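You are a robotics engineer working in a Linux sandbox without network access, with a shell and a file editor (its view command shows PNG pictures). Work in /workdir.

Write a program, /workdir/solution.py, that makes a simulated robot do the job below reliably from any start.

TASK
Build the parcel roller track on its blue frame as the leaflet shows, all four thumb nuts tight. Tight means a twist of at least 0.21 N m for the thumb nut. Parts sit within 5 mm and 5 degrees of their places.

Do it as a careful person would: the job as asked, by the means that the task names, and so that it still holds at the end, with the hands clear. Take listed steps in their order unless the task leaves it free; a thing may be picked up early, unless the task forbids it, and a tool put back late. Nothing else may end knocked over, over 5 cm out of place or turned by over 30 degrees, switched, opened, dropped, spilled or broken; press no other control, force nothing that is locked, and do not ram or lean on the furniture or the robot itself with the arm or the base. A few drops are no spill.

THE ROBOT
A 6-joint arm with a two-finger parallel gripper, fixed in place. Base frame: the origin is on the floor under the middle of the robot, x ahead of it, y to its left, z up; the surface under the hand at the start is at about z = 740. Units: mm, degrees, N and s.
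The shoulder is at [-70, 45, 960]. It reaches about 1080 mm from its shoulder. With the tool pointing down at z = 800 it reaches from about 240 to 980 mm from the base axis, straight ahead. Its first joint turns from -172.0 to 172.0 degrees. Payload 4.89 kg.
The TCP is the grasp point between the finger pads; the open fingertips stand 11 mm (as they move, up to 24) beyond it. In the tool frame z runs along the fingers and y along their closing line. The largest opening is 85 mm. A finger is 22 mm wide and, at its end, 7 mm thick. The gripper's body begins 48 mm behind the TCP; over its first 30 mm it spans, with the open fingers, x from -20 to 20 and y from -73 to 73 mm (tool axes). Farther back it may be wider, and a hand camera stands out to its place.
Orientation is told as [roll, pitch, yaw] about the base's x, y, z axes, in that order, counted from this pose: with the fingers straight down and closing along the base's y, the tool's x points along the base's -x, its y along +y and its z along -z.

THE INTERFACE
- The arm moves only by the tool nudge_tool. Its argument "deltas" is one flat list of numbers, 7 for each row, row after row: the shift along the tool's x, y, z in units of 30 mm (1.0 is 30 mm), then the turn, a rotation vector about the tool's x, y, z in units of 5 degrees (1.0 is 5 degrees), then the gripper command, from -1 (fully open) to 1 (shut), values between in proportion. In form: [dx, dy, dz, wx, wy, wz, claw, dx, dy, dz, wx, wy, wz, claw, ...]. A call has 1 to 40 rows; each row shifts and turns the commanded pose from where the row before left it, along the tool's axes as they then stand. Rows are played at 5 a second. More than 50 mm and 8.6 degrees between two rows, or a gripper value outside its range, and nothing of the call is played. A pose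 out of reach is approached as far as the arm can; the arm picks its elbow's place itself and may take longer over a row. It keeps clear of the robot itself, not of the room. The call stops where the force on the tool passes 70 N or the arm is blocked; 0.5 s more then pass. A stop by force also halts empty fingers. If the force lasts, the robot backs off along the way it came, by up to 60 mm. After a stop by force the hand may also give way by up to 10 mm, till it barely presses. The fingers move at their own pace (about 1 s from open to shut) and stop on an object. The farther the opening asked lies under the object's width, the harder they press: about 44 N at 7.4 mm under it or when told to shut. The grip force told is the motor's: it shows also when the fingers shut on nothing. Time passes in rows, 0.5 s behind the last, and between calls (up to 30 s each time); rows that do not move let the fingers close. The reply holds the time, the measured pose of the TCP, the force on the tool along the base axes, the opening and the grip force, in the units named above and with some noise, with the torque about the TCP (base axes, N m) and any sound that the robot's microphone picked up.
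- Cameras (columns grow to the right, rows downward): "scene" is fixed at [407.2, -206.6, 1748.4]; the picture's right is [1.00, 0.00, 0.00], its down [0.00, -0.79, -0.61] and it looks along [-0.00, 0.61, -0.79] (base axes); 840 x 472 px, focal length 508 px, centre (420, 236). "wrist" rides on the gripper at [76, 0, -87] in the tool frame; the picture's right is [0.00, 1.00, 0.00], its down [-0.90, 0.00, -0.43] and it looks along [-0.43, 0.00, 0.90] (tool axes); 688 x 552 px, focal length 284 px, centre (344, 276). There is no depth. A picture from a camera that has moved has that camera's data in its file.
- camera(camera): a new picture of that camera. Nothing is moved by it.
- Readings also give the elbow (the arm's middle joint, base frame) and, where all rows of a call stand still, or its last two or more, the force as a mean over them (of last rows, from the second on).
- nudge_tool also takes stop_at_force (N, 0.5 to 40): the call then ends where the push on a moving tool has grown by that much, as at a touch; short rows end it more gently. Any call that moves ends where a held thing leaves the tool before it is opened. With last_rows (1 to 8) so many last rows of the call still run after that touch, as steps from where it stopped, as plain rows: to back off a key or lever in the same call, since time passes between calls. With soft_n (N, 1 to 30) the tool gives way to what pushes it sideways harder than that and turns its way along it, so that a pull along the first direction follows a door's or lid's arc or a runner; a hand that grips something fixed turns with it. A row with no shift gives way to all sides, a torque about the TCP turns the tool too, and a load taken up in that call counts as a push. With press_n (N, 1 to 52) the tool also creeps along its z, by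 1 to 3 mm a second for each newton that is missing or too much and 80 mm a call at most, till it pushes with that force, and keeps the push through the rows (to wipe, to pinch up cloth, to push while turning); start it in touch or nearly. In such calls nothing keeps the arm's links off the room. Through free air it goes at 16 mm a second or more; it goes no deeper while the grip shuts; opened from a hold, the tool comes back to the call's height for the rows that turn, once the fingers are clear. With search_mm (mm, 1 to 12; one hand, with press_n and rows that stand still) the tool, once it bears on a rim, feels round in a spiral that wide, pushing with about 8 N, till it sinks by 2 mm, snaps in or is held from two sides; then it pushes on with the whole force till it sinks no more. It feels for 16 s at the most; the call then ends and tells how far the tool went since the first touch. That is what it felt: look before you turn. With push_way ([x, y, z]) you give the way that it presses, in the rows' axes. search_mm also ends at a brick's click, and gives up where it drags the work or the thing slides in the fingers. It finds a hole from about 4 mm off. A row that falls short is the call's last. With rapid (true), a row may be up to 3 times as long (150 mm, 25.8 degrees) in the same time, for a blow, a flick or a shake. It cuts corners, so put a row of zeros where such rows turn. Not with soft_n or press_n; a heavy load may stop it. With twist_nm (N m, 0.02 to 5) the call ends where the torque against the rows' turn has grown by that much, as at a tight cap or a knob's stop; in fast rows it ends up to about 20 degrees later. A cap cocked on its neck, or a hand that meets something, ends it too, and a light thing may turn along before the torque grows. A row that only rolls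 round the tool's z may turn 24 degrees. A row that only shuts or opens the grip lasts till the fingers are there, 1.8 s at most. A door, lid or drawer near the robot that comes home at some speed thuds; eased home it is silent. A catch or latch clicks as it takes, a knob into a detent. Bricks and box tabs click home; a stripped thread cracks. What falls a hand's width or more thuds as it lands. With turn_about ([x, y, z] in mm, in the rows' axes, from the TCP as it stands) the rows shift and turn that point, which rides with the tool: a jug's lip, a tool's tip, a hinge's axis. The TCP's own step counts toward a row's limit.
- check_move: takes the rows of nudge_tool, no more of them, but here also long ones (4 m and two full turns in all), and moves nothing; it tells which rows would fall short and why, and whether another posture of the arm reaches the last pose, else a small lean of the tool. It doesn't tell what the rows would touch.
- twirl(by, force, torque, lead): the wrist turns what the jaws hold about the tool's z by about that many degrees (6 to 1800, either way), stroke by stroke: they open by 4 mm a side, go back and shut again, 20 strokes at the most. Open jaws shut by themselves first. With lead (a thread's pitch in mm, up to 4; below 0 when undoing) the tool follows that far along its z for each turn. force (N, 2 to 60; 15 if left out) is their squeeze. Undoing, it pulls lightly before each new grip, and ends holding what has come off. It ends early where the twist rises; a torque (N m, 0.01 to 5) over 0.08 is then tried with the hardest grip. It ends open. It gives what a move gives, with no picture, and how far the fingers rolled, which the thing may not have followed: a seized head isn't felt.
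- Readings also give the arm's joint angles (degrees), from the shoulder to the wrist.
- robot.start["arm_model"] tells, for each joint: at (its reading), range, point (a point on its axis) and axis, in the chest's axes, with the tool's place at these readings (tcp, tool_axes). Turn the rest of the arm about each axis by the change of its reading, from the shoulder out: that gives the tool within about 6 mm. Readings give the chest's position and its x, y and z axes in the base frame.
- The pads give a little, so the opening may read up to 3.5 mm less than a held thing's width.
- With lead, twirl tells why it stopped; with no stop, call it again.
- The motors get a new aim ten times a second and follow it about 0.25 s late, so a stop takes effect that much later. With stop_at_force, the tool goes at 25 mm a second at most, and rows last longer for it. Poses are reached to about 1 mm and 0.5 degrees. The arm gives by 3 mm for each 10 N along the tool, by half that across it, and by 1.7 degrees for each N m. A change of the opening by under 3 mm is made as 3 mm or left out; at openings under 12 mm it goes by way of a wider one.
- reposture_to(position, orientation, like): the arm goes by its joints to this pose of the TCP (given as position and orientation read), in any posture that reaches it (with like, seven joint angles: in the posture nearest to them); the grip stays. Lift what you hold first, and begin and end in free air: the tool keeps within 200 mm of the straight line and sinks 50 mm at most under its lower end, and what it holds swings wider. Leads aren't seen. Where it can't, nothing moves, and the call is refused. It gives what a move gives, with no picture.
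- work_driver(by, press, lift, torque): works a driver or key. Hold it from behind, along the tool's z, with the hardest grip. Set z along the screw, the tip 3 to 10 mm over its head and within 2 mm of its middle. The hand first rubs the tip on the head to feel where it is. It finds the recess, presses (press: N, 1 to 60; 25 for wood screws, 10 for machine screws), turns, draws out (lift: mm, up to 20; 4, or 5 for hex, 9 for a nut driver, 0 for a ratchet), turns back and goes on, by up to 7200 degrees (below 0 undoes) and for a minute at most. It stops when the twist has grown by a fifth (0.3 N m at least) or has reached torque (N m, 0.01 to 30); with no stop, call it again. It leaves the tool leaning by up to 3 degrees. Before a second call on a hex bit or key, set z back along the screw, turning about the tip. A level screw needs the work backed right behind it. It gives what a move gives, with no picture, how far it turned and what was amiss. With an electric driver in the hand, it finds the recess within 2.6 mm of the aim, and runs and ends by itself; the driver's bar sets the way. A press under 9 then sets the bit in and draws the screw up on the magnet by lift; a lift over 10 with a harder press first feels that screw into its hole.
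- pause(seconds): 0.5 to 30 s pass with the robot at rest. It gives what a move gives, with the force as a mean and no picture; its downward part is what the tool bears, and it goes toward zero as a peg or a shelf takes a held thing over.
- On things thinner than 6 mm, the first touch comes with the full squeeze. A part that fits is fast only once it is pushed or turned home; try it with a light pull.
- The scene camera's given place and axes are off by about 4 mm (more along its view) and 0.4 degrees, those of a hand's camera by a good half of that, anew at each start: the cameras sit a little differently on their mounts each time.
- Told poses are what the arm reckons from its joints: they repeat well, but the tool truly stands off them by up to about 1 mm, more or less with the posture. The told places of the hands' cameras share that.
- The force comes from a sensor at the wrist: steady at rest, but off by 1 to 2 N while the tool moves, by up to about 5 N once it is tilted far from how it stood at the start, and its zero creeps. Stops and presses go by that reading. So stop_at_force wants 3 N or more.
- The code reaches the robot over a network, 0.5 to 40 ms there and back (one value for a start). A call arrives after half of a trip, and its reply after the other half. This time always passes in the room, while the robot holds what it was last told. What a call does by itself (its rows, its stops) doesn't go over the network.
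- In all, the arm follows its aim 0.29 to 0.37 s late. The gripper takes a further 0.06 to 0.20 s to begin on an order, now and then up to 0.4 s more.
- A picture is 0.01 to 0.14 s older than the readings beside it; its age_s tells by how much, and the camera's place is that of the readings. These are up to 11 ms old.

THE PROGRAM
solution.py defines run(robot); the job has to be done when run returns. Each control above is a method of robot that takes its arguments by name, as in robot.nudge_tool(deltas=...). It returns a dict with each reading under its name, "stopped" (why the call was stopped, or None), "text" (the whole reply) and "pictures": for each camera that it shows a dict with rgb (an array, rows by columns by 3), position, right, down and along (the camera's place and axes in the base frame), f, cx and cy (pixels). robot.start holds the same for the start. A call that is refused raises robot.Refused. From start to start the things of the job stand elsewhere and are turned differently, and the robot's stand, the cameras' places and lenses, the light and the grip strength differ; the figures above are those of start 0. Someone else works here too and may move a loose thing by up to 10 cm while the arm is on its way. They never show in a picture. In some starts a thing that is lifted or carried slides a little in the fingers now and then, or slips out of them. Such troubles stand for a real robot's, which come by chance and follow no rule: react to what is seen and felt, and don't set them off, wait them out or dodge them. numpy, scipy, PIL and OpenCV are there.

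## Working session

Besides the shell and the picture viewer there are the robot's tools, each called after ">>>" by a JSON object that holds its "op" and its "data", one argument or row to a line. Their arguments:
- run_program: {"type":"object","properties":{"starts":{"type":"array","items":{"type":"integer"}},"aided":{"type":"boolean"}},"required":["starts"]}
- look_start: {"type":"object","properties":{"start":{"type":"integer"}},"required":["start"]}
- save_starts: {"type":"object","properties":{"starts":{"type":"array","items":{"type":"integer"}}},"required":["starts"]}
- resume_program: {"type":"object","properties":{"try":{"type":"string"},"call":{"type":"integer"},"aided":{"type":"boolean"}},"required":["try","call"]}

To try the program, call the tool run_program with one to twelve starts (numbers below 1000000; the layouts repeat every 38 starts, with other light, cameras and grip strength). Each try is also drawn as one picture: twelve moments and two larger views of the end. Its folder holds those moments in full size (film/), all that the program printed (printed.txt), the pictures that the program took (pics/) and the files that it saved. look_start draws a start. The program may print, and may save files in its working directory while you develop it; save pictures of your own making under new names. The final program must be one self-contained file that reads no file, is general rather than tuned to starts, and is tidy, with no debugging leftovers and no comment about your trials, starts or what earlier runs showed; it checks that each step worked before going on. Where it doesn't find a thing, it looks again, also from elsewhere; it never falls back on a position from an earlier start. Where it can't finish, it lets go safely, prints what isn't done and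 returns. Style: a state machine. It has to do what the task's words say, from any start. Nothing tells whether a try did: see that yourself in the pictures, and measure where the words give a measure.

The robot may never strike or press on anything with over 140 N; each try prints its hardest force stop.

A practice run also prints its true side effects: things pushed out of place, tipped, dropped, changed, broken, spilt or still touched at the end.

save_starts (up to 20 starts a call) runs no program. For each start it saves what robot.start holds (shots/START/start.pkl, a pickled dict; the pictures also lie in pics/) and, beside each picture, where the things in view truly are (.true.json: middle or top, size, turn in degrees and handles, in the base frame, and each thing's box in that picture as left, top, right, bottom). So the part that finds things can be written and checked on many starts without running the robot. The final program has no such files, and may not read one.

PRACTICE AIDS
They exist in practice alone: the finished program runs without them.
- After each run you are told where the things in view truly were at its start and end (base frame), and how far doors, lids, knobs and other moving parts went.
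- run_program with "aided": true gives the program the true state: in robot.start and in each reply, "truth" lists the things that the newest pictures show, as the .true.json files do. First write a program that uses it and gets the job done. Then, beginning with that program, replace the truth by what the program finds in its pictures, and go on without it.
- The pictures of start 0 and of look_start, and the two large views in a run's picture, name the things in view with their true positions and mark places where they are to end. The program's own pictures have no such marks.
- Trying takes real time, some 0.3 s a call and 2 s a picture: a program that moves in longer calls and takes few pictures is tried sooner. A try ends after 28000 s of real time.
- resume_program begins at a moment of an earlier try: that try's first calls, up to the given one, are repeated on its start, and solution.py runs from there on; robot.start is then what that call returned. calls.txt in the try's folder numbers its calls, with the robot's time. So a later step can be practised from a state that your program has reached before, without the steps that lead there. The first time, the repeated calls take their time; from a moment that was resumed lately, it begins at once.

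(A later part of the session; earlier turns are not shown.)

View /workdir/v/c.png

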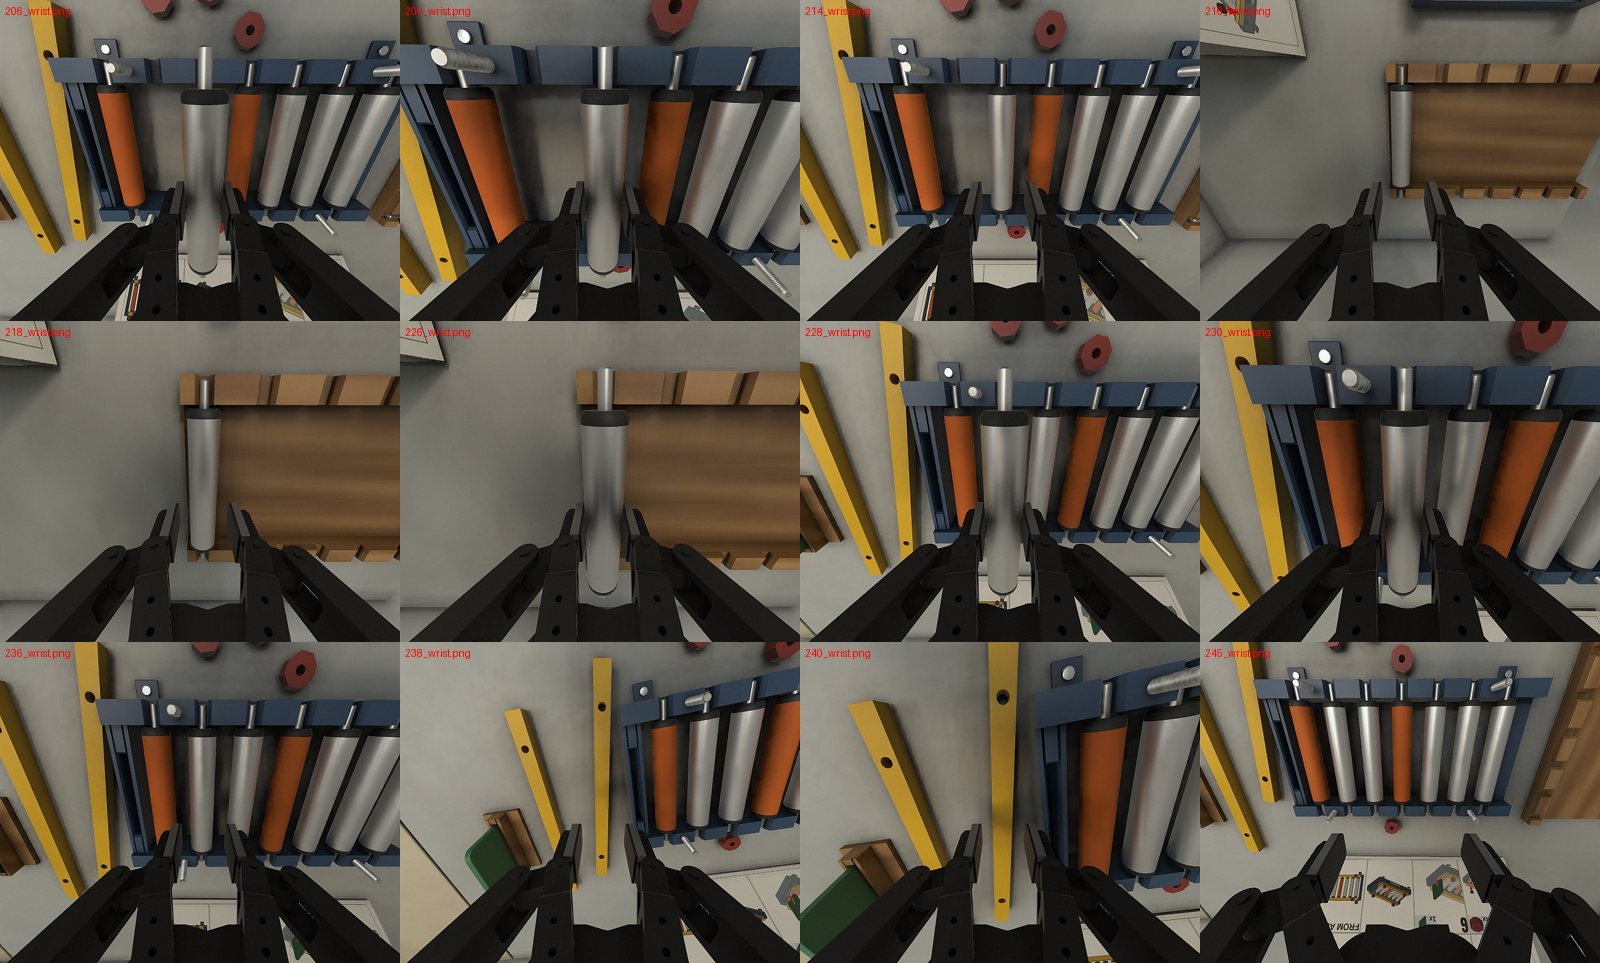

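>>> {"op": "run_program", "data": {
  "starts": [305,306,307,308,309,310,311,312,313,314],
  "aided": false
}}

```text
start 305: the program ran to its end; ended at 1142 s after 345 calls; force stops 0; side effects: none; picture: runs/064_start305/film.png
truly, at the start (base frame, mm): steel roller middle [674.0, 550.0, 763.0], turned 0.0 degrees; steel roller middle [434.0, 550.0, 763.0], turned 0.0 degrees; steel roller middle [530.0, 550.0, 763.0], turned 0.0 degrees; brake roller middle [626.0, 550.0, 763.0], turned 0.0 degrees; steel roller middle [482.0, 550.0, 763.0], turned 0.0 degrees; steel roller middle [801.0, 578.0, 754.0], turned -19.0 degrees; brake roller middle [344.0, 480.0, 754.0], turned -180.0 degrees; guide bar middle [525.0, 29.0, 750.0], turned -1.0 degrees; guide bar middle [545.0, -249.0, 750.0], turned -176.0 degrees; end stop middle [508.0, -155.0, 790.0], turned -80.0 degrees; thumb nut middle [474.0, -22.0, 749.0], turned 102.0 degrees; thumb nut middle [374.0, 154.0, 749.0], turned -16.0 degrees; thumb nut middle [670.0, -43.0, 749.0], turned 158.0 degrees; thumb nut middle [397.0, -178.0, 749.0], turned -105.0 degrees; slotted block middle [508.0, -155.0, 755.0], turned -80.0 degrees; leaflet middle [839.0, 151.0, 873.0], turned -96.0 degrees
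truly, at the end (base frame, mm): steel roller middle [540.0, 179.0, 775.0], turned -90.0 degrees; steel roller middle [541.0, 363.0, 775.0], turned -90.0 degrees; steel roller middle [541.0, 271.0, 775.0], turned -90.0 degrees; brake roller middle [541.0, 225.0, 775.0], turned -90.0 degrees; steel roller middle [541.0, 317.0, 775.0], turned -90.0 degrees; steel roller middle [541.0, 133.0, 775.0], turned -90.0 degrees; brake roller middle [541.0, 87.0, 775.0], turned 90.0 degrees; guide bar middle [452.0, 224.0, 795.0], turned 90.0 degrees; guide bar middle [629.0, 224.0, 795.0], turned -90.0 degrees; end stop middle [539.0, 50.0, 794.0], turned 90.0 degrees; thumb nut middle [628.0, 110.0, 814.0], turned -133.0 degrees; thumb nut middle [628.0, 340.0, 814.0], turned -53.0 degrees; thumb nut middle [452.0, 340.0, 814.0], turned -45.0 degrees; thumb nut middle [452.0, 110.0, 814.0], turned -43.0 degrees; leaflet middle [839.0, 151.0, 873.0], turned -96.0 degrees; roller cradle middle [530.0, 550.0, 754.0], turned 0.0 degrees
The track is built and its four thumb nuts are tight.

start 306: the program ran to its end; ended at 1144 s after 345 calls; force stops 0; side effects: none; picture: runs/064_start306/film.png
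truly, at the start (base frame, mm): steel roller middle [796.0, 479.0, 754.0], turned 173.0 degrees; steel roller middle [494.0, 191.0, 754.0], turned -143.0 degrees; steel roller middle [478.0, 486.0, 763.0], turned 8.0 degrees; brake roller middle [573.0, 499.0, 763.0], turned 8.0 degrees; steel roller middle [431.0, 479.0, 763.0], turned 8.0 degrees; steel roller middle [526.0, 492.0, 763.0], turned 8.0 degrees; brake roller middle [336.0, 466.0, 763.0], turned 8.0 degrees; guide bar middle [483.0, -35.0, 750.0], turned -7.0 degrees; guide bar middle [510.0, -114.0, 750.0], turned -3.0 degrees; end stop middle [657.0, -229.0, 790.0], turned -114.0 degrees; thumb nut middle [490.0, -288.0, 749.0], turned -65.0 degrees; thumb nut middle [368.0, -187.0, 749.0], turned -175.0 degrees; thumb nut middle [417.0, -296.0, 749.0], turned -140.0 degrees; thumb nut middle [315.0, -196.0, 749.0], turned 43.0 degrees; roller cradle middle [478.0, 486.0, 754.0], turned 8.0 degrees
truly, at the end (base frame, mm): steel roller middle [491.0, 83.0, 775.0], turned 90.0 degrees; steel roller middle [490.0, 267.0, 775.0], turned -90.0 degrees; steel roller middle [490.0, 221.0, 775.0], turned -90.0 degrees; brake roller middle [491.0, 175.0, 775.0], turned -90.0 degrees; steel roller middle [491.0, 313.0, 775.0], turned -90.0 degrees; steel roller middle [491.0, 129.0, 775.0], turned -90.0 degrees; brake roller middle [490.0, 37.0, 775.0], turned -90.0 degrees; guide bar middle [401.0, 175.0, 795.0], turned 90.0 degrees; guide bar middle [578.0, 175.0, 795.0], turned 90.0 degrees; end stop middle [489.0, 1.0, 794.0], turned -90.0 degrees; thumb nut middle [578.0, 60.0, 814.0], turned 3.0 degrees; thumb nut middle [402.0, 290.0, 814.0], turned -2.0 degrees; thumb nut middle [402.0, 60.0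, 814.0], turned -90.0 degrees; thumb nut middle [578.0, 290.0, 814.0], turned -135.0 degrees; leaflet middle [809.0, 105.0, 873.0], turned -85.0 degrees; roller cradle middle [478.0, 486.0, 754.0], turned 8.0 degrees
The track is built and its four thumb nuts are tight.

start 307: the program ran to its end; ended at 1173 s after 343 calls; force stops 0; side effects: none; picture: runs/064_start307/film.png
truly, at the start (base frame, mm): steel roller middle [294.0, 913.0, 754.0], turned 10.0 degrees; steel roller middle [55.0, 674.0, 763.0], turned 48.0 degrees; steel roller middle [119.0, 745.0, 763.0], turned 48.0 degrees; brake roller middle [420.0, 707.0, 754.0], turned -144.0 degrees; steel roller middle [192.0, 501.0, 754.0], turned -146.0 degrees; steel roller middle [151.0, 780.0, 763.0], turned 48.0 degrees; brake roller middle [23.0, 638.0, 763.0], turned 48.0 degrees; guide bar middle [531.0, 333.0, 750.0], turned -137.0 degrees; guide bar middle [597.0, 311.0, 750.0], turned 38.0 degrees; end stop middle [686.0, 261.0, 790.0], turned -23.0 degrees; thumb nut middle [407.0, 315.0, 749.0], turned 0.0 degrees; thumb nut middle [329.0, 379.0, 749.0], turned -73.0 degrees; thumb nut middle [559.0, 140.0, 749.0], turned 130.0 degrees; thumb nut middle [697.0, 85.0, 749.0], turned 62.0 degrees; leaflet middle [650.0, 719.0, 873.0], turned -38.0 degrees; slotted block middle [686.0, 261.0, 755.0], turned -23.0 degrees
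truly, at the end (base frame, mm): steel roller middle [465.0, 441.0, 775.0], turned -45.0 degrees; steel roller middle [302.0, 604.0, 775.0], turned -45.0 degrees; steel roller middle [335.0, 571.0, 775.0], turned -45.0 degrees; brake roller middle [497.0, 408.0, 775.0], turned 135.0 degrees; steel roller middle [432.0, 473.0, 775.0], turned 135.0 degrees; steel roller middle [367.0, 539.0, 775.0], turned -45.0 degrees; brake roller middle [400.0, 506.0, 775.0], turned -45.0 degrees; guide bar middle [337.0, 443.0, 795.0], turned -45.0 degrees; guide bar middle [463.0, 568.0, 795.0], turned 135.0 degrees; end stop middle [523.0, 383.0, 794.0], turned 135.0 degrees; thumb nut middle [419.0, 362.0, 814.0], turned -3.0 degrees; thumb nut middle [256.0, 525.0, 814.0], turned -44.0 degrees; thumb nut middle [543.0, 486.0, 814.0], turned 179.0 degrees; thumb nut middle [380.0, 649.0, 814.0], turned 47.0 degrees; leaflet middle [650.0, 719.0, 873.0], turned -38.0 degrees; roller cradle middle [119.0, 745.0, 754.0], turned 48.0 degrees
The track is built and its four thumb nuts are tight.

start 308: the program ran to its end; ended at 1213 s after 370 calls; force stops 0; side effects: none; picture: runs/064_start308/film.png
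truly, at the start (base frame, mm): steel roller middle [788.0, 454.0, 757.0], turned 93.0 degrees; steel roller middle [476.0, 549.0, 763.0], turned -8.0 degrees; steel roller middle [570.0, 535.0, 763.0], turned -8.0 degrees; brake roller middle [597.0, 130.0, 754.0], turned 21.0 degrees; steel roller middle [523.0, 542.0, 763.0], turned -8.0 degrees; steel roller middle [618.0, 528.0, 763.0], turned -8.0 degrees; brake roller middle [428.0, 556.0, 763.0], turned -8.0 degrees; guide bar middle [585.0, -90.0, 750.0], turned 5.0 degrees; guide bar middle [582.0, -142.0, 750.0], turned 0.0 degrees; end stop middle [655.0, -219.0, 790.0], turned -105.0 degrees; thumb nut middle [507.0, -255.0, 749.0], turned 173.0 degrees; thumb nut middle [584.0, -304.0, 749.0], turned 133.0 degrees; thumb nut middle [841.0, -150.0, 749.0], turned -7.0 degrees; thumb nut middle [784.0, -309.0, 749.0], turned -63.0 degrees; slotted block middle [655.0, -219.0, 755.0], turned -105.0 degrees
truly, at the end (base frame, mm): steel roller middle [590.0, 267.0, 775.0], turned -90.0 degrees; steel roller middle [589.0, 313.0, 775.0], turned -90.0 degrees; steel roller middle [591.0, 129.0, 775.0], turned -90.0 degrees; brake roller middle [590.0, 175.0, 775.0], turned -90.0 degrees; steel roller middle [590.0, 221.0, 775.0], turned -90.0 degrees; steel roller middle [590.0, 83.0, 775.0], turned -90.0 degrees; brake roller middle [590.0, 38.0, 775.0], turned -90.0 degrees; guide bar middle [678.0, 175.0, 795.0], turned 90.0 degrees; guide bar middle [502.0, 175.0, 795.0], turned 90.0 degrees; end stop middle [589.0, 1.0, 794.0], turned 90.0 degrees; thumb nut middle [678.0, 60.0, 814.0], turned -42.0 degrees; thumb nut middle [502.0, 60.0, 814.0], turned 180.0 degrees; thumb nut middle [678.0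, 290.0, 814.0], turned 0.0 degrees; thumb nut middle [502.0, 290.0, 814.0], turned 90.0 degrees; leaflet middle [906.0, 201.0, 873.0], turned -86.0 degrees; roller cradle middle [570.0, 535.0, 754.0], turned -8.0 degrees
carry: the arm stopped on its way: stopped in row 11: the held thing left the tool; the commanded pose is now the measured one
The track is built and its four thumb nuts are tight.

start 309: the program ran to its end; ended at 1291 s after 421 calls; force stops 0; side effects: none; picture: runs/064_start309/film.png
truly, at the start (base frame, mm): steel roller middle [857.0, -311.0, 754.0], turned 150.0 degrees; steel roller middle [561.0, -48.0, 763.0], turned -36.0 degrees; steel roller middle [639.0, -104.0, 763.0], turned -36.0 degrees; brake roller middle [717.0, -159.0, 763.0], turned -36.0 degrees; steel roller middle [409.0, -312.0, 754.0], turned 146.0 degrees; steel roller middle [678.0, -132.0, 763.0], turned -36.0 degrees; brake roller middle [522.0, -20.0, 763.0], turned -36.0 degrees; guide bar middle [233.0, -507.0, 750.0], turned -53.0 degrees; guide bar middle [191.0, -556.0, 750.0], turned -45.0 degrees; end stop middle [88.0, -607.0, 790.0], turned -137.0 degrees; thumb nut middle [165.0, -682.0, 749.0], turned 127.0 degrees; thumb nut middle [239.0, -704.0, 749.0], turned 156.0 degrees; thumb nut middle [-2.0, -645.0, 749.0], turned -177.0 degrees; thumb nut middle [256.0, -297.0, 749.0], turned 170.0 degrees; roller cradle middle [639.0, -104.0, 754.0], turned -36.0 degrees
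truly, at the end (base frame, mm): steel roller middle [334.0, -430.0, 775.0], turned -135.0 degrees; steel roller middle [497.0, -267.0, 775.0], turned -135.0 degrees; steel roller middle [464.0, -298.0, 775.0], turned -135.0 degrees; brake roller middle [400.0, -364.0, 775.0], turned -135.0 degrees; steel roller middle [367.0, -397.0, 775.0], turned 45.0 degrees; steel roller middle [432.0, -332.0, 775.0], turned -135.0 degrees; brake roller middle [302.0, -461.0, 775.0], turned -135.0 degrees; guide bar middle [338.0, -302.0, 795.0], turned -135.0 degrees; guide bar middle [462.0, -426.0, 795.0], turned 45.0 degrees; end stop middle [275.0, -487.0, 794.0], turned -135.0 degrees; thumb nut middle [543.0, -345.0, 814.0], turned -86.0 degrees; thumb nut middle [380.0, -508.0, 814.0], turned -92.0 degrees; thumb nut middle [256.0, -383.0, 814.0], turned -45.0 degrees; thumb nut middle [419.0, -221.0, 814.0], turned -131.0 degrees; leaflet middle [534.0, -648.0, 873.0], turned -138.0 degrees; roller cradle middle [639.0, -103.0, 754.0], turned -35.0 degrees
approach: the steel roller isn't where it was
lift: the arm stopped on its way: stopped in row 8: the held thing left the tool; the commanded pose is now the measured one
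The track is built and its four thumb nuts are tight.

start 310: the program ran to its end; ended at 1191 s after 370 calls; force stops 0; side effects: none; picture: runs/064_start310/film.png
truly, at the start (base frame, mm): steel roller middle [279.0, 925.0, 754.0], turned 78.0 degrees; steel roller middle [84.0, 632.0, 763.0], turned 43.0 degrees; steel roller middle [154.0, 698.0, 763.0], turned 43.0 degrees; brake roller middle [432.0, 468.0, 754.0], turned -105.0 degrees; steel roller middle [119.0, 665.0, 763.0], turned 43.0 degrees; steel roller middle [188.0, 730.0, 763.0], turned 43.0 degrees; brake roller middle [49.0, 599.0, 763.0], turned 43.0 degrees; guide bar middle [567.0, 322.0, 750.0], turned 46.0 degrees; guide bar middle [598.0, 293.0, 750.0], turned 45.0 degrees; end stop middle [727.0, 301.0, 790.0], turned -37.0 degrees; thumb nut middle [364.0, 266.0, 749.0], turned 19.0 degrees; thumb nut middle [855.0, 301.0, 749.0], turned 4.0 degrees; thumb nut middle [263.0, 436.0, 749.0], turned 20.0 degrees; thumb nut middle [566.0, 162.0, 749.0], turned 57.0 degrees; slotted block middle [727.0, 301.0, 755.0], turned -37.0 degrees
truly, at the end (base frame, mm): steel roller middle [465.0, 441.0, 775.0], turned 135.0 degrees; steel roller middle [302.0, 604.0, 775.0], turned -45.0 degrees; steel roller middle [367.0, 538.0, 775.0], turned -45.0 degrees; brake roller middle [400.0, 506.0, 775.0], turned 135.0 degrees; steel roller middle [335.0, 571.0, 775.0], turned -45.0 degrees; steel roller middle [432.0, 473.0, 775.0], turned -45.0 degrees; brake roller middle [497.0, 408.0, 775.0], turned -45.0 degrees; guide bar middle [462.0, 568.0, 795.0], turned 135.0 degrees; guide bar middle [338.0, 444.0, 795.0], turned 135.0 degrees; end stop middle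 [522.0, 382.0, 794.0], turned -45.0 degrees; thumb nut middle [543.0, 486.0, 814.0], turned 43.0 degrees; thumb nut middle [380.0, 649.0, 814.0], turned -44.0 degrees; thumb nut middle [419.0, 362.0, 814.0], turned -1.0 degrees; thumb nut middle [256.0, 525.0, 814.0], turned -134.0 degrees; leaflet middle [665.0, 659.0, 873.0], turned -44.0 degrees; roller cradle middle [153.0, 697.0, 754.0], turned 43.0 degrees
carry: the arm stopped on its way: stopped in row 5: the held thing left the tool; the commanded pose is now the measured one
The track is built and its four thumb nuts are tight.

start 311: the program ran to its end; ended at 1582 s after 544 calls; force stops 0; side effects: none; picture: runs/064_start311/film.png
truly, at the start (base frame, mm): steel roller middle [723.0, -361.0, 757.0], turned 17.0 degrees; steel roller middle [529.0, -109.0, 763.0], turned -55.0 degrees; steel roller middle [584.0, -187.0, 763.0], turned -55.0 degrees; brake roller middle [639.0, -265.0, 763.0], turned -55.0 degrees; steel roller middle [557.0, -148.0, 763.0], turned -55.0 degrees; steel roller middle [304.0, -245.0, 754.0], turned 163.0 degrees; brake roller middle [502.0, -69.0, 763.0], turned -55.0 degrees; guide bar middle [164.0, -598.0, 750.0], turned -30.0 degrees; guide bar middle [347.0, -448.0, 750.0], turned 39.0 degrees; end stop middle [201.0, -817.0, 790.0], turned -154.0 degrees; thumb nut middle [-89.0, -707.0, 749.0], turned -108.0 degrees; thumb nut middle [83.0, -784.0, 749.0], turned 158.0 degrees; thumb nut middle [216.0, -481.0, 749.0], turned 160.0 degrees; thumb nut middle [5.0, -745.0, 749.0], turned 35.0 degrees; roller cradle middle [584.0, -187.0, 754.0], turned -55.0 degrees
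truly, at the end (base frame, mm): steel roller middle [264.0, -500.0, 775.0], turned 45.0 degrees; steel roller middle [426.0, -337.0, 775.0], turned -135.0 degrees; steel roller middle [296.0, -467.0, 775.0], turned -135.0 degrees; brake roller middle [232.0, -533.0, 775.0], turned -135.0 degrees; steel roller middle [361.0, -402.0, 775.0], turned -135.0 degrees; steel roller middle [394.0, -370.0, 775.0], turned -135.0 degrees; brake roller middle [329.0, -435.0, 775.0], turned -135.0 degrees; guide bar middle [266.0, -373.0, 795.0], turned -135.0 degrees; guide bar middle [391.0, -497.0, 795.0], turned 45.0 degrees; end stop middle [205.0, -559.0, 794.0], turned 45.0 degrees; thumb nut middle [185.0, -454.0, 814.0], turned 3.0 degrees; thumb nut middle [472.0, -416.0, 814.0], turned -91.0 degrees; thumb nut middle [310.0, -578.0, 814.0], turned 131.0 degrees; thumb nut middle [348.0, -291.0, 814.0], turned 44.0 degrees; leaflet middle [519.0, -667.0, 873.0], turned -128.0 degrees; roller cradle middle [584.0, -187.0, 754.0], turned -55.0 degrees
lift: the arm stopped on its way: stopped in row 8: the held thing left the tool; the commanded pose is now the measured one
carry: the arm stopped on its way: stopped in row 7: the held thing left the tool; the commanded pose is now the measured one
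lift: the arm stopped on its way: stopped in row 6: the held thing left the tool; the commanded pose is now the measured one
set_in: the thumb nut sits askew in the fingers
The track is built and its four thumb nuts are tight.

start 312: the program ran to its end; ended at 1285 s after 423 calls; force stops 0; side effects: none; picture: runs/064_start312/film.png
truly, at the start (base frame, mm): steel roller middle [802.0, -379.0, 754.0], turned 121.0 degrees; steel roller middle [462.0, -91.0, 754.0], turned 138.0 degrees; steel roller middle [622.0, -198.0, 763.0], turned -45.0 degrees; brake roller middle [690.0, -266.0, 763.0], turned -45.0 degrees; steel roller middle [472.0, -379.0, 759.0], turned 110.0 degrees; steel roller middle [656.0, -232.0, 763.0], turned -45.0 degrees; brake roller middle [521.0, -97.0, 763.0], turned -45.0 degrees; guide bar middle [247.0, -591.0, 750.0], turned 127.0 degrees; guide bar middle [187.0, -633.0, 750.0], turned -45.0 degrees; end stop middle [167.0, -725.0, 790.0], turned -107.0 degrees; thumb nut middle [-17.0, -628.0, 749.0], turned 124.0 degrees; thumb nut middle [231.0, -817.0, 749.0], turned -169.0 degrees; thumb nut middle [53.0, -654.0, 749.0], turned 162.0 degrees; thumb nut middle [19.0, -539.0, 749.0], turned 98.0 degrees; slotted block middle [167.0, -725.0, 755.0], turned -107.0 degrees
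truly, at the end (base frame, mm): steel roller middle [497.0, -337.0, 775.0], turned 45.0 degrees; steel roller middle [335.0, -500.0, 775.0], turned 45.0 degrees; steel roller middle [465.0, -370.0, 775.0], turned -135.0 degrees; brake roller middle [400.0, -435.0, 775.0], turned -135.0 degrees; steel roller middle [367.0, -468.0, 775.0], turned 45.0 degrees; steel roller middle [432.0, -402.0, 775.0], turned -135.0 degrees; brake roller middle [302.0, -532.0, 775.0], turned -135.0 degrees; guide bar middle [338.0, -373.0, 795.0], turned -135.0 degrees; guide bar middle [462.0, -497.0, 795.0], turned -135.0 degrees; end stop middle [275.0, -557.0, 794.0], turned -135.0 degrees; thumb nut middle [256.0, -454.0, 814.0], turned -97.0 degrees; thumb nut middle [543.0, -416.0, 814.0], turned -43.0 degrees; thumb nut middle [380.0, -578.0, 814.0], turned -48.0 degrees; thumb nut middle [419.0, -291.0, 814.0], turned 88.0 degrees; leaflet middle [600.0, -677.0, 873.0], turned -124.0 degrees; roller cradle middle [622.0, -198.0, 754.0], turned -45.0 degrees
carry: the arm stopped on its way: stopped in row 6: the held thing left the tool; the commanded pose is now the measured one
The track is built and its four thumb nuts are tight.

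start 313: the program ran to its end; ended at 1171 s after 345 calls; force stops 0; side effects: none; picture: runs/064_start313/film.png
truly, at the start (base frame, mm): steel roller middle [948.0, -253.0, 754.0], turned -25.0 degrees; steel roller middle [708.0, -26.0, 763.0], turned -51.0 degrees; steel roller middle [769.0, -100.0, 763.0], turned -51.0 degrees; brake roller middle [830.0, -173.0, 763.0], turned -51.0 degrees; steel roller middle [738.0, -63.0, 763.0], turned -51.0 degrees; steel roller middle [799.0, -136.0, 763.0], turned -51.0 degrees; brake roller middle [458.0, -216.0, 754.0], turned 108.0 degrees; guide bar middle [372.0, -514.0, 750.0], turned -49.0 degrees; guide bar middle [456.0, -696.0, 750.0], turned -37.0 degrees; end stop middle [285.0, -706.0, 790.0], turned -123.0 degrees; thumb nut middle [456.0, -419.0, 749.0], turned 79.0 degrees; thumb nut middle [352.0, -329.0, 749.0], turned -46.0 degrees; thumb nut middle [187.0, -468.0, 749.0], turned -103.0 degrees; thumb nut middle [314.0, -364.0, 749.0], turned 104.0 degrees; roller cradle middle [769.0, -100.0, 754.0], turned -51.0 degrees
truly, at the end (base frame, mm): steel roller middle [476.0, -429.0, 775.0], turned -135.0 degrees; steel roller middle [638.0, -267.0, 775.0], turned -135.0 degrees; steel roller middle [574.0, -331.0, 775.0], turned -135.0 degrees; brake roller middle [541.0, -364.0, 775.0], turned -135.0 degrees; steel roller middle [606.0, -299.0, 775.0], turned -135.0 degrees; steel roller middle [509.0, -397.0, 775.0], turned -135.0 degrees; brake roller middle [443.0, -461.0, 775.0], turned 45.0 degrees; guide bar middle [604.0, -427.0, 795.0], turned 45.0 degrees; guide bar middle [479.0, -303.0, 795.0], turned 45.0 degrees; end stop middle [417.0, -487.0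, 794.0], turned -135.0 degrees; thumb nut middle [397.0, -383.0, 814.0], turned 38.0 degrees; thumb nut middle [560.0, -221.0, 814.0], turned 136.0 degrees; thumb nut middle [684.0, -345.0, 814.0], turned -142.0 degrees; thumb nut middle [522.0, -508.0, 814.0], turned 131.0 degrees; leaflet middle [738.0, -565.0, 873.0], turned -134.0 degrees; roller cradle middle [769.0, -100.0, 754.0], turned -51.0 degrees
The track is built and its four thumb nuts are tight.

start 314: the program ran to its end; ended at 1152 s after 357 calls; force stops 0; side effects: none; picture: runs/064_start314/film.png
truly, at the start (base frame, mm): steel roller middle [314.0, 765.0, 759.0], turned -36.0 degrees; steel roller middle [114.0, 634.0, 763.0], turned 41.0 degrees; steel roller middle [160.0, 410.0, 754.0], turned -126.0 degrees; brake roller middle [264.0, 820.0, 759.0], turned 132.0 degrees; steel roller middle [150.0, 665.0, 763.0], turned 41.0 degrees; steel roller middle [298.0, 447.0, 754.0], turned -172.0 degrees; brake roller middle [78.0, 602.0, 763.0], turned 41.0 degrees; guide bar middle [542.0, 231.0, 750.0], turned 48.0 degrees; guide bar middle [562.0, 187.0, 750.0], turned 45.0 degrees; end stop middle [601.0, 124.0, 790.0], turned -50.0 degrees; thumb nut middle [376.0, 148.0, 749.0], turned 146.0 degrees; thumb nut middle [539.0, 12.0, 749.0], turned 145.0 degrees; thumb nut middle [675.0, 61.0, 749.0], turned -158.0 degrees; thumb nut middle [509.0, 61.0, 749.0], turned 41.0 degrees; leaflet middle [605.0, 602.0, 873.0], turned -51.0 degrees; roller cradle middle [186.0, 696.0, 754.0], turned 41.0 degrees
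truly, at the end (base frame, mm): steel roller middle [268.0, 498.0, 775.0], turned -45.0 degrees; steel roller middle [300.0, 465.0, 775.0], turned -45.0 degrees; steel roller middle [430.0, 335.0, 775.0], turned 135.0 degrees; brake roller middle [461.0, 302.0, 775.0], turned 135.0 degrees; steel roller middle [332.0, 433.0, 775.0], turned -45.0 degrees; steel roller middle [397.0, 367.0, 775.0], turned 135.0 degrees; brake roller middle [365.0, 400.0, 775.0], turned -45.0 degrees; guide bar middle [427.0, 462.0, 795.0], turned 135.0 degrees; guide bar middle [301.0, 338.0, 795.0], turned 135.0 degrees; end stop middle [488.0, 276.0, 794.0], turned -45.0 degrees; thumb nut middle [345.0, 543.0, 814.0], turned -44.0 degrees; thumb nut middle [221.0, 419.0, 814.0], turned -141.0 degrees; thumb nut middle [383.0, 256.0, 814.0], turned -137.0 degrees; thumb nut middle [508.0, 380.0, 814.0], turned 42.0 degrees; leaflet middle [605.0, 602.0, 873.0], turned -51.0 degrees; roller cradle middle [186.0, 696.0, 754.0], turned 41.0 degrees
The track is built and its four thumb nuts are tight.
```

View /workdir/runs/064_start311/film.png

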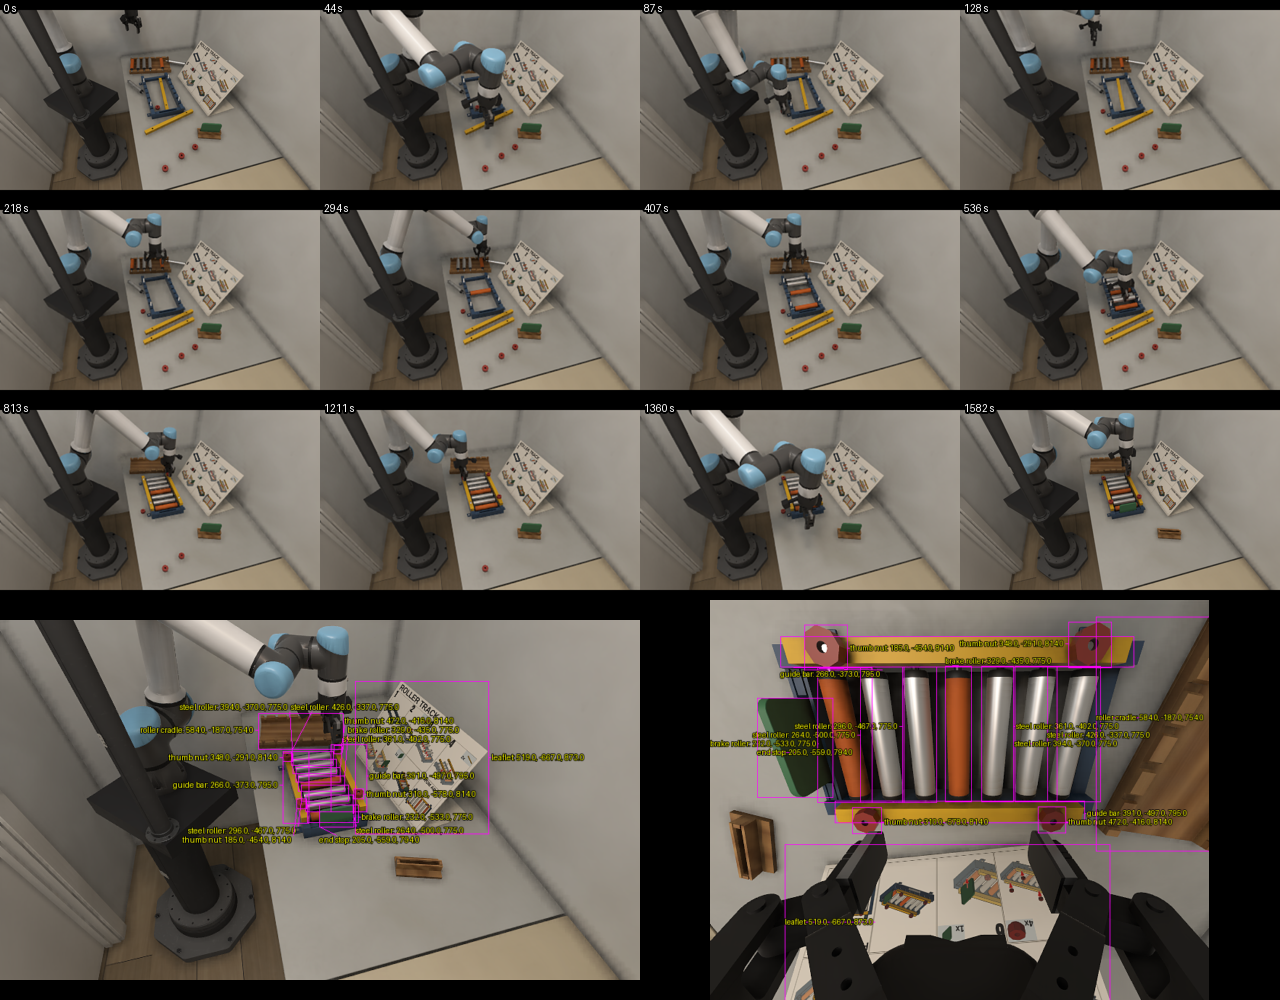

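```bash
cd /workdir; cmp solution.py runs/064_start311/solution.py && cmp solution.py runs/063_start295/solution.py && echo same; grep -n "open(\|pickle\|truth\|import " solution.py; grep -n -i "start [0-9]\|trial\|earlier run\|debug" solution.py; cat runs/063_*/printed.txt runs/064_*/printed.txt | cut -c1-75 | sort | uniq -c; grep -l "left the tool" runs/06[34]_*/printed.txt | wc -l; sed -n 1,30p solution.py; tail -25 solution.py
```

```text
same
8:import itertools
9:from contextlib import suppress
10:from dataclasses import dataclass, replace
11:from functools import cached_property, lru_cache
12:from operator import attrgetter
14:import cv2
15:import numpy as np
16:from numpy.linalg import inv, norm
17:from scipy.spatial import ConvexHull
18:from scipy.spatial.transform import Rotation
     20 The track is built and its four thumb nuts are tight.
      1 approach: the steel roller isn't where it was
      1 approach: the thumb nut isn't where it was
      1 carry: the arm stopped on its way: stopped in row 11: the held thing left t
      1 carry: the arm stopped on its way: stopped in row 5: the held thing left th
      2 carry: the arm stopped on its way: stopped in row 6: the held thing left th
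      1 carry: the arm stopped on its way: stopped in row 7: the held thing left th
      2 lift: the arm stopped on its way: stopped in row 6: the held thing left the
      4 lift: the arm stopped on its way: stopped in row 8: the held thing left the
      1 set_in: the thumb nut sits askew in the fingers
      1 take: the fingers met something beside the guide bar
7
"""Builds the parcel roller track that the leaflet shows.

The program is a state machine (see Job). It finds the bolted frame, calibrates the wrist camera
on it and maps the bench. Then it fetches the parts in the leaflet's order, measures how each sits
in the fingers, sets it in by feel and checks it. Units are mm, degrees, N and s; poses are 4 x 4
matrices in the base frame unless a name or a comment says otherwise.
"""
import itertools
from contextlib import suppress
from dataclasses import dataclass, replace
from functools import cached_property, lru_cache
from operator import attrgetter

import cv2
import numpy as np
from numpy.linalg import inv, norm
from scipy.spatial import ConvexHull
from scipy.spatial.transform import Rotation

# ------------------------------------------------------------------------------------ geometry


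def shift(x=0.0, y=0.0, z=0.0):
    pose = np.eye(4)
    pose[:3, 3] = x, y, z
    return pose


def turn(x=0.0, y=0.0, z=0.0):
    """The pose of a rotation vector."""

    def free_hand(self):
        if self.holding():
            self.arm.feel(shift(z=BENCH_Z - apply(self.arm.aim, self.riders())[:, 2].min()) @ self.arm.aim, 5)
        if self.in_hand is not None:
            self.bench.fallen.add(self.part.shape)
            self.let_go(10)
        self.back_off()

    def finish(self):
        """Takes the hand clear of the work and tells what is left undone."""
        seats = self.bench.open_seats() if self.bench else None
        if seats is None:
            print("Nothing is built: the blue frame wasn't found.")
        elif seats:
            print("Not fitted:", ", ".join(seat.shape.name for seat in seats))
        else:
            print("The track is built and its four thumb nuts are tight.")
        self.free_hand()
        if self.bench:
            self.tour(FRAME_VIEWS[:1])


def run(robot):
    Job(robot).run()
```

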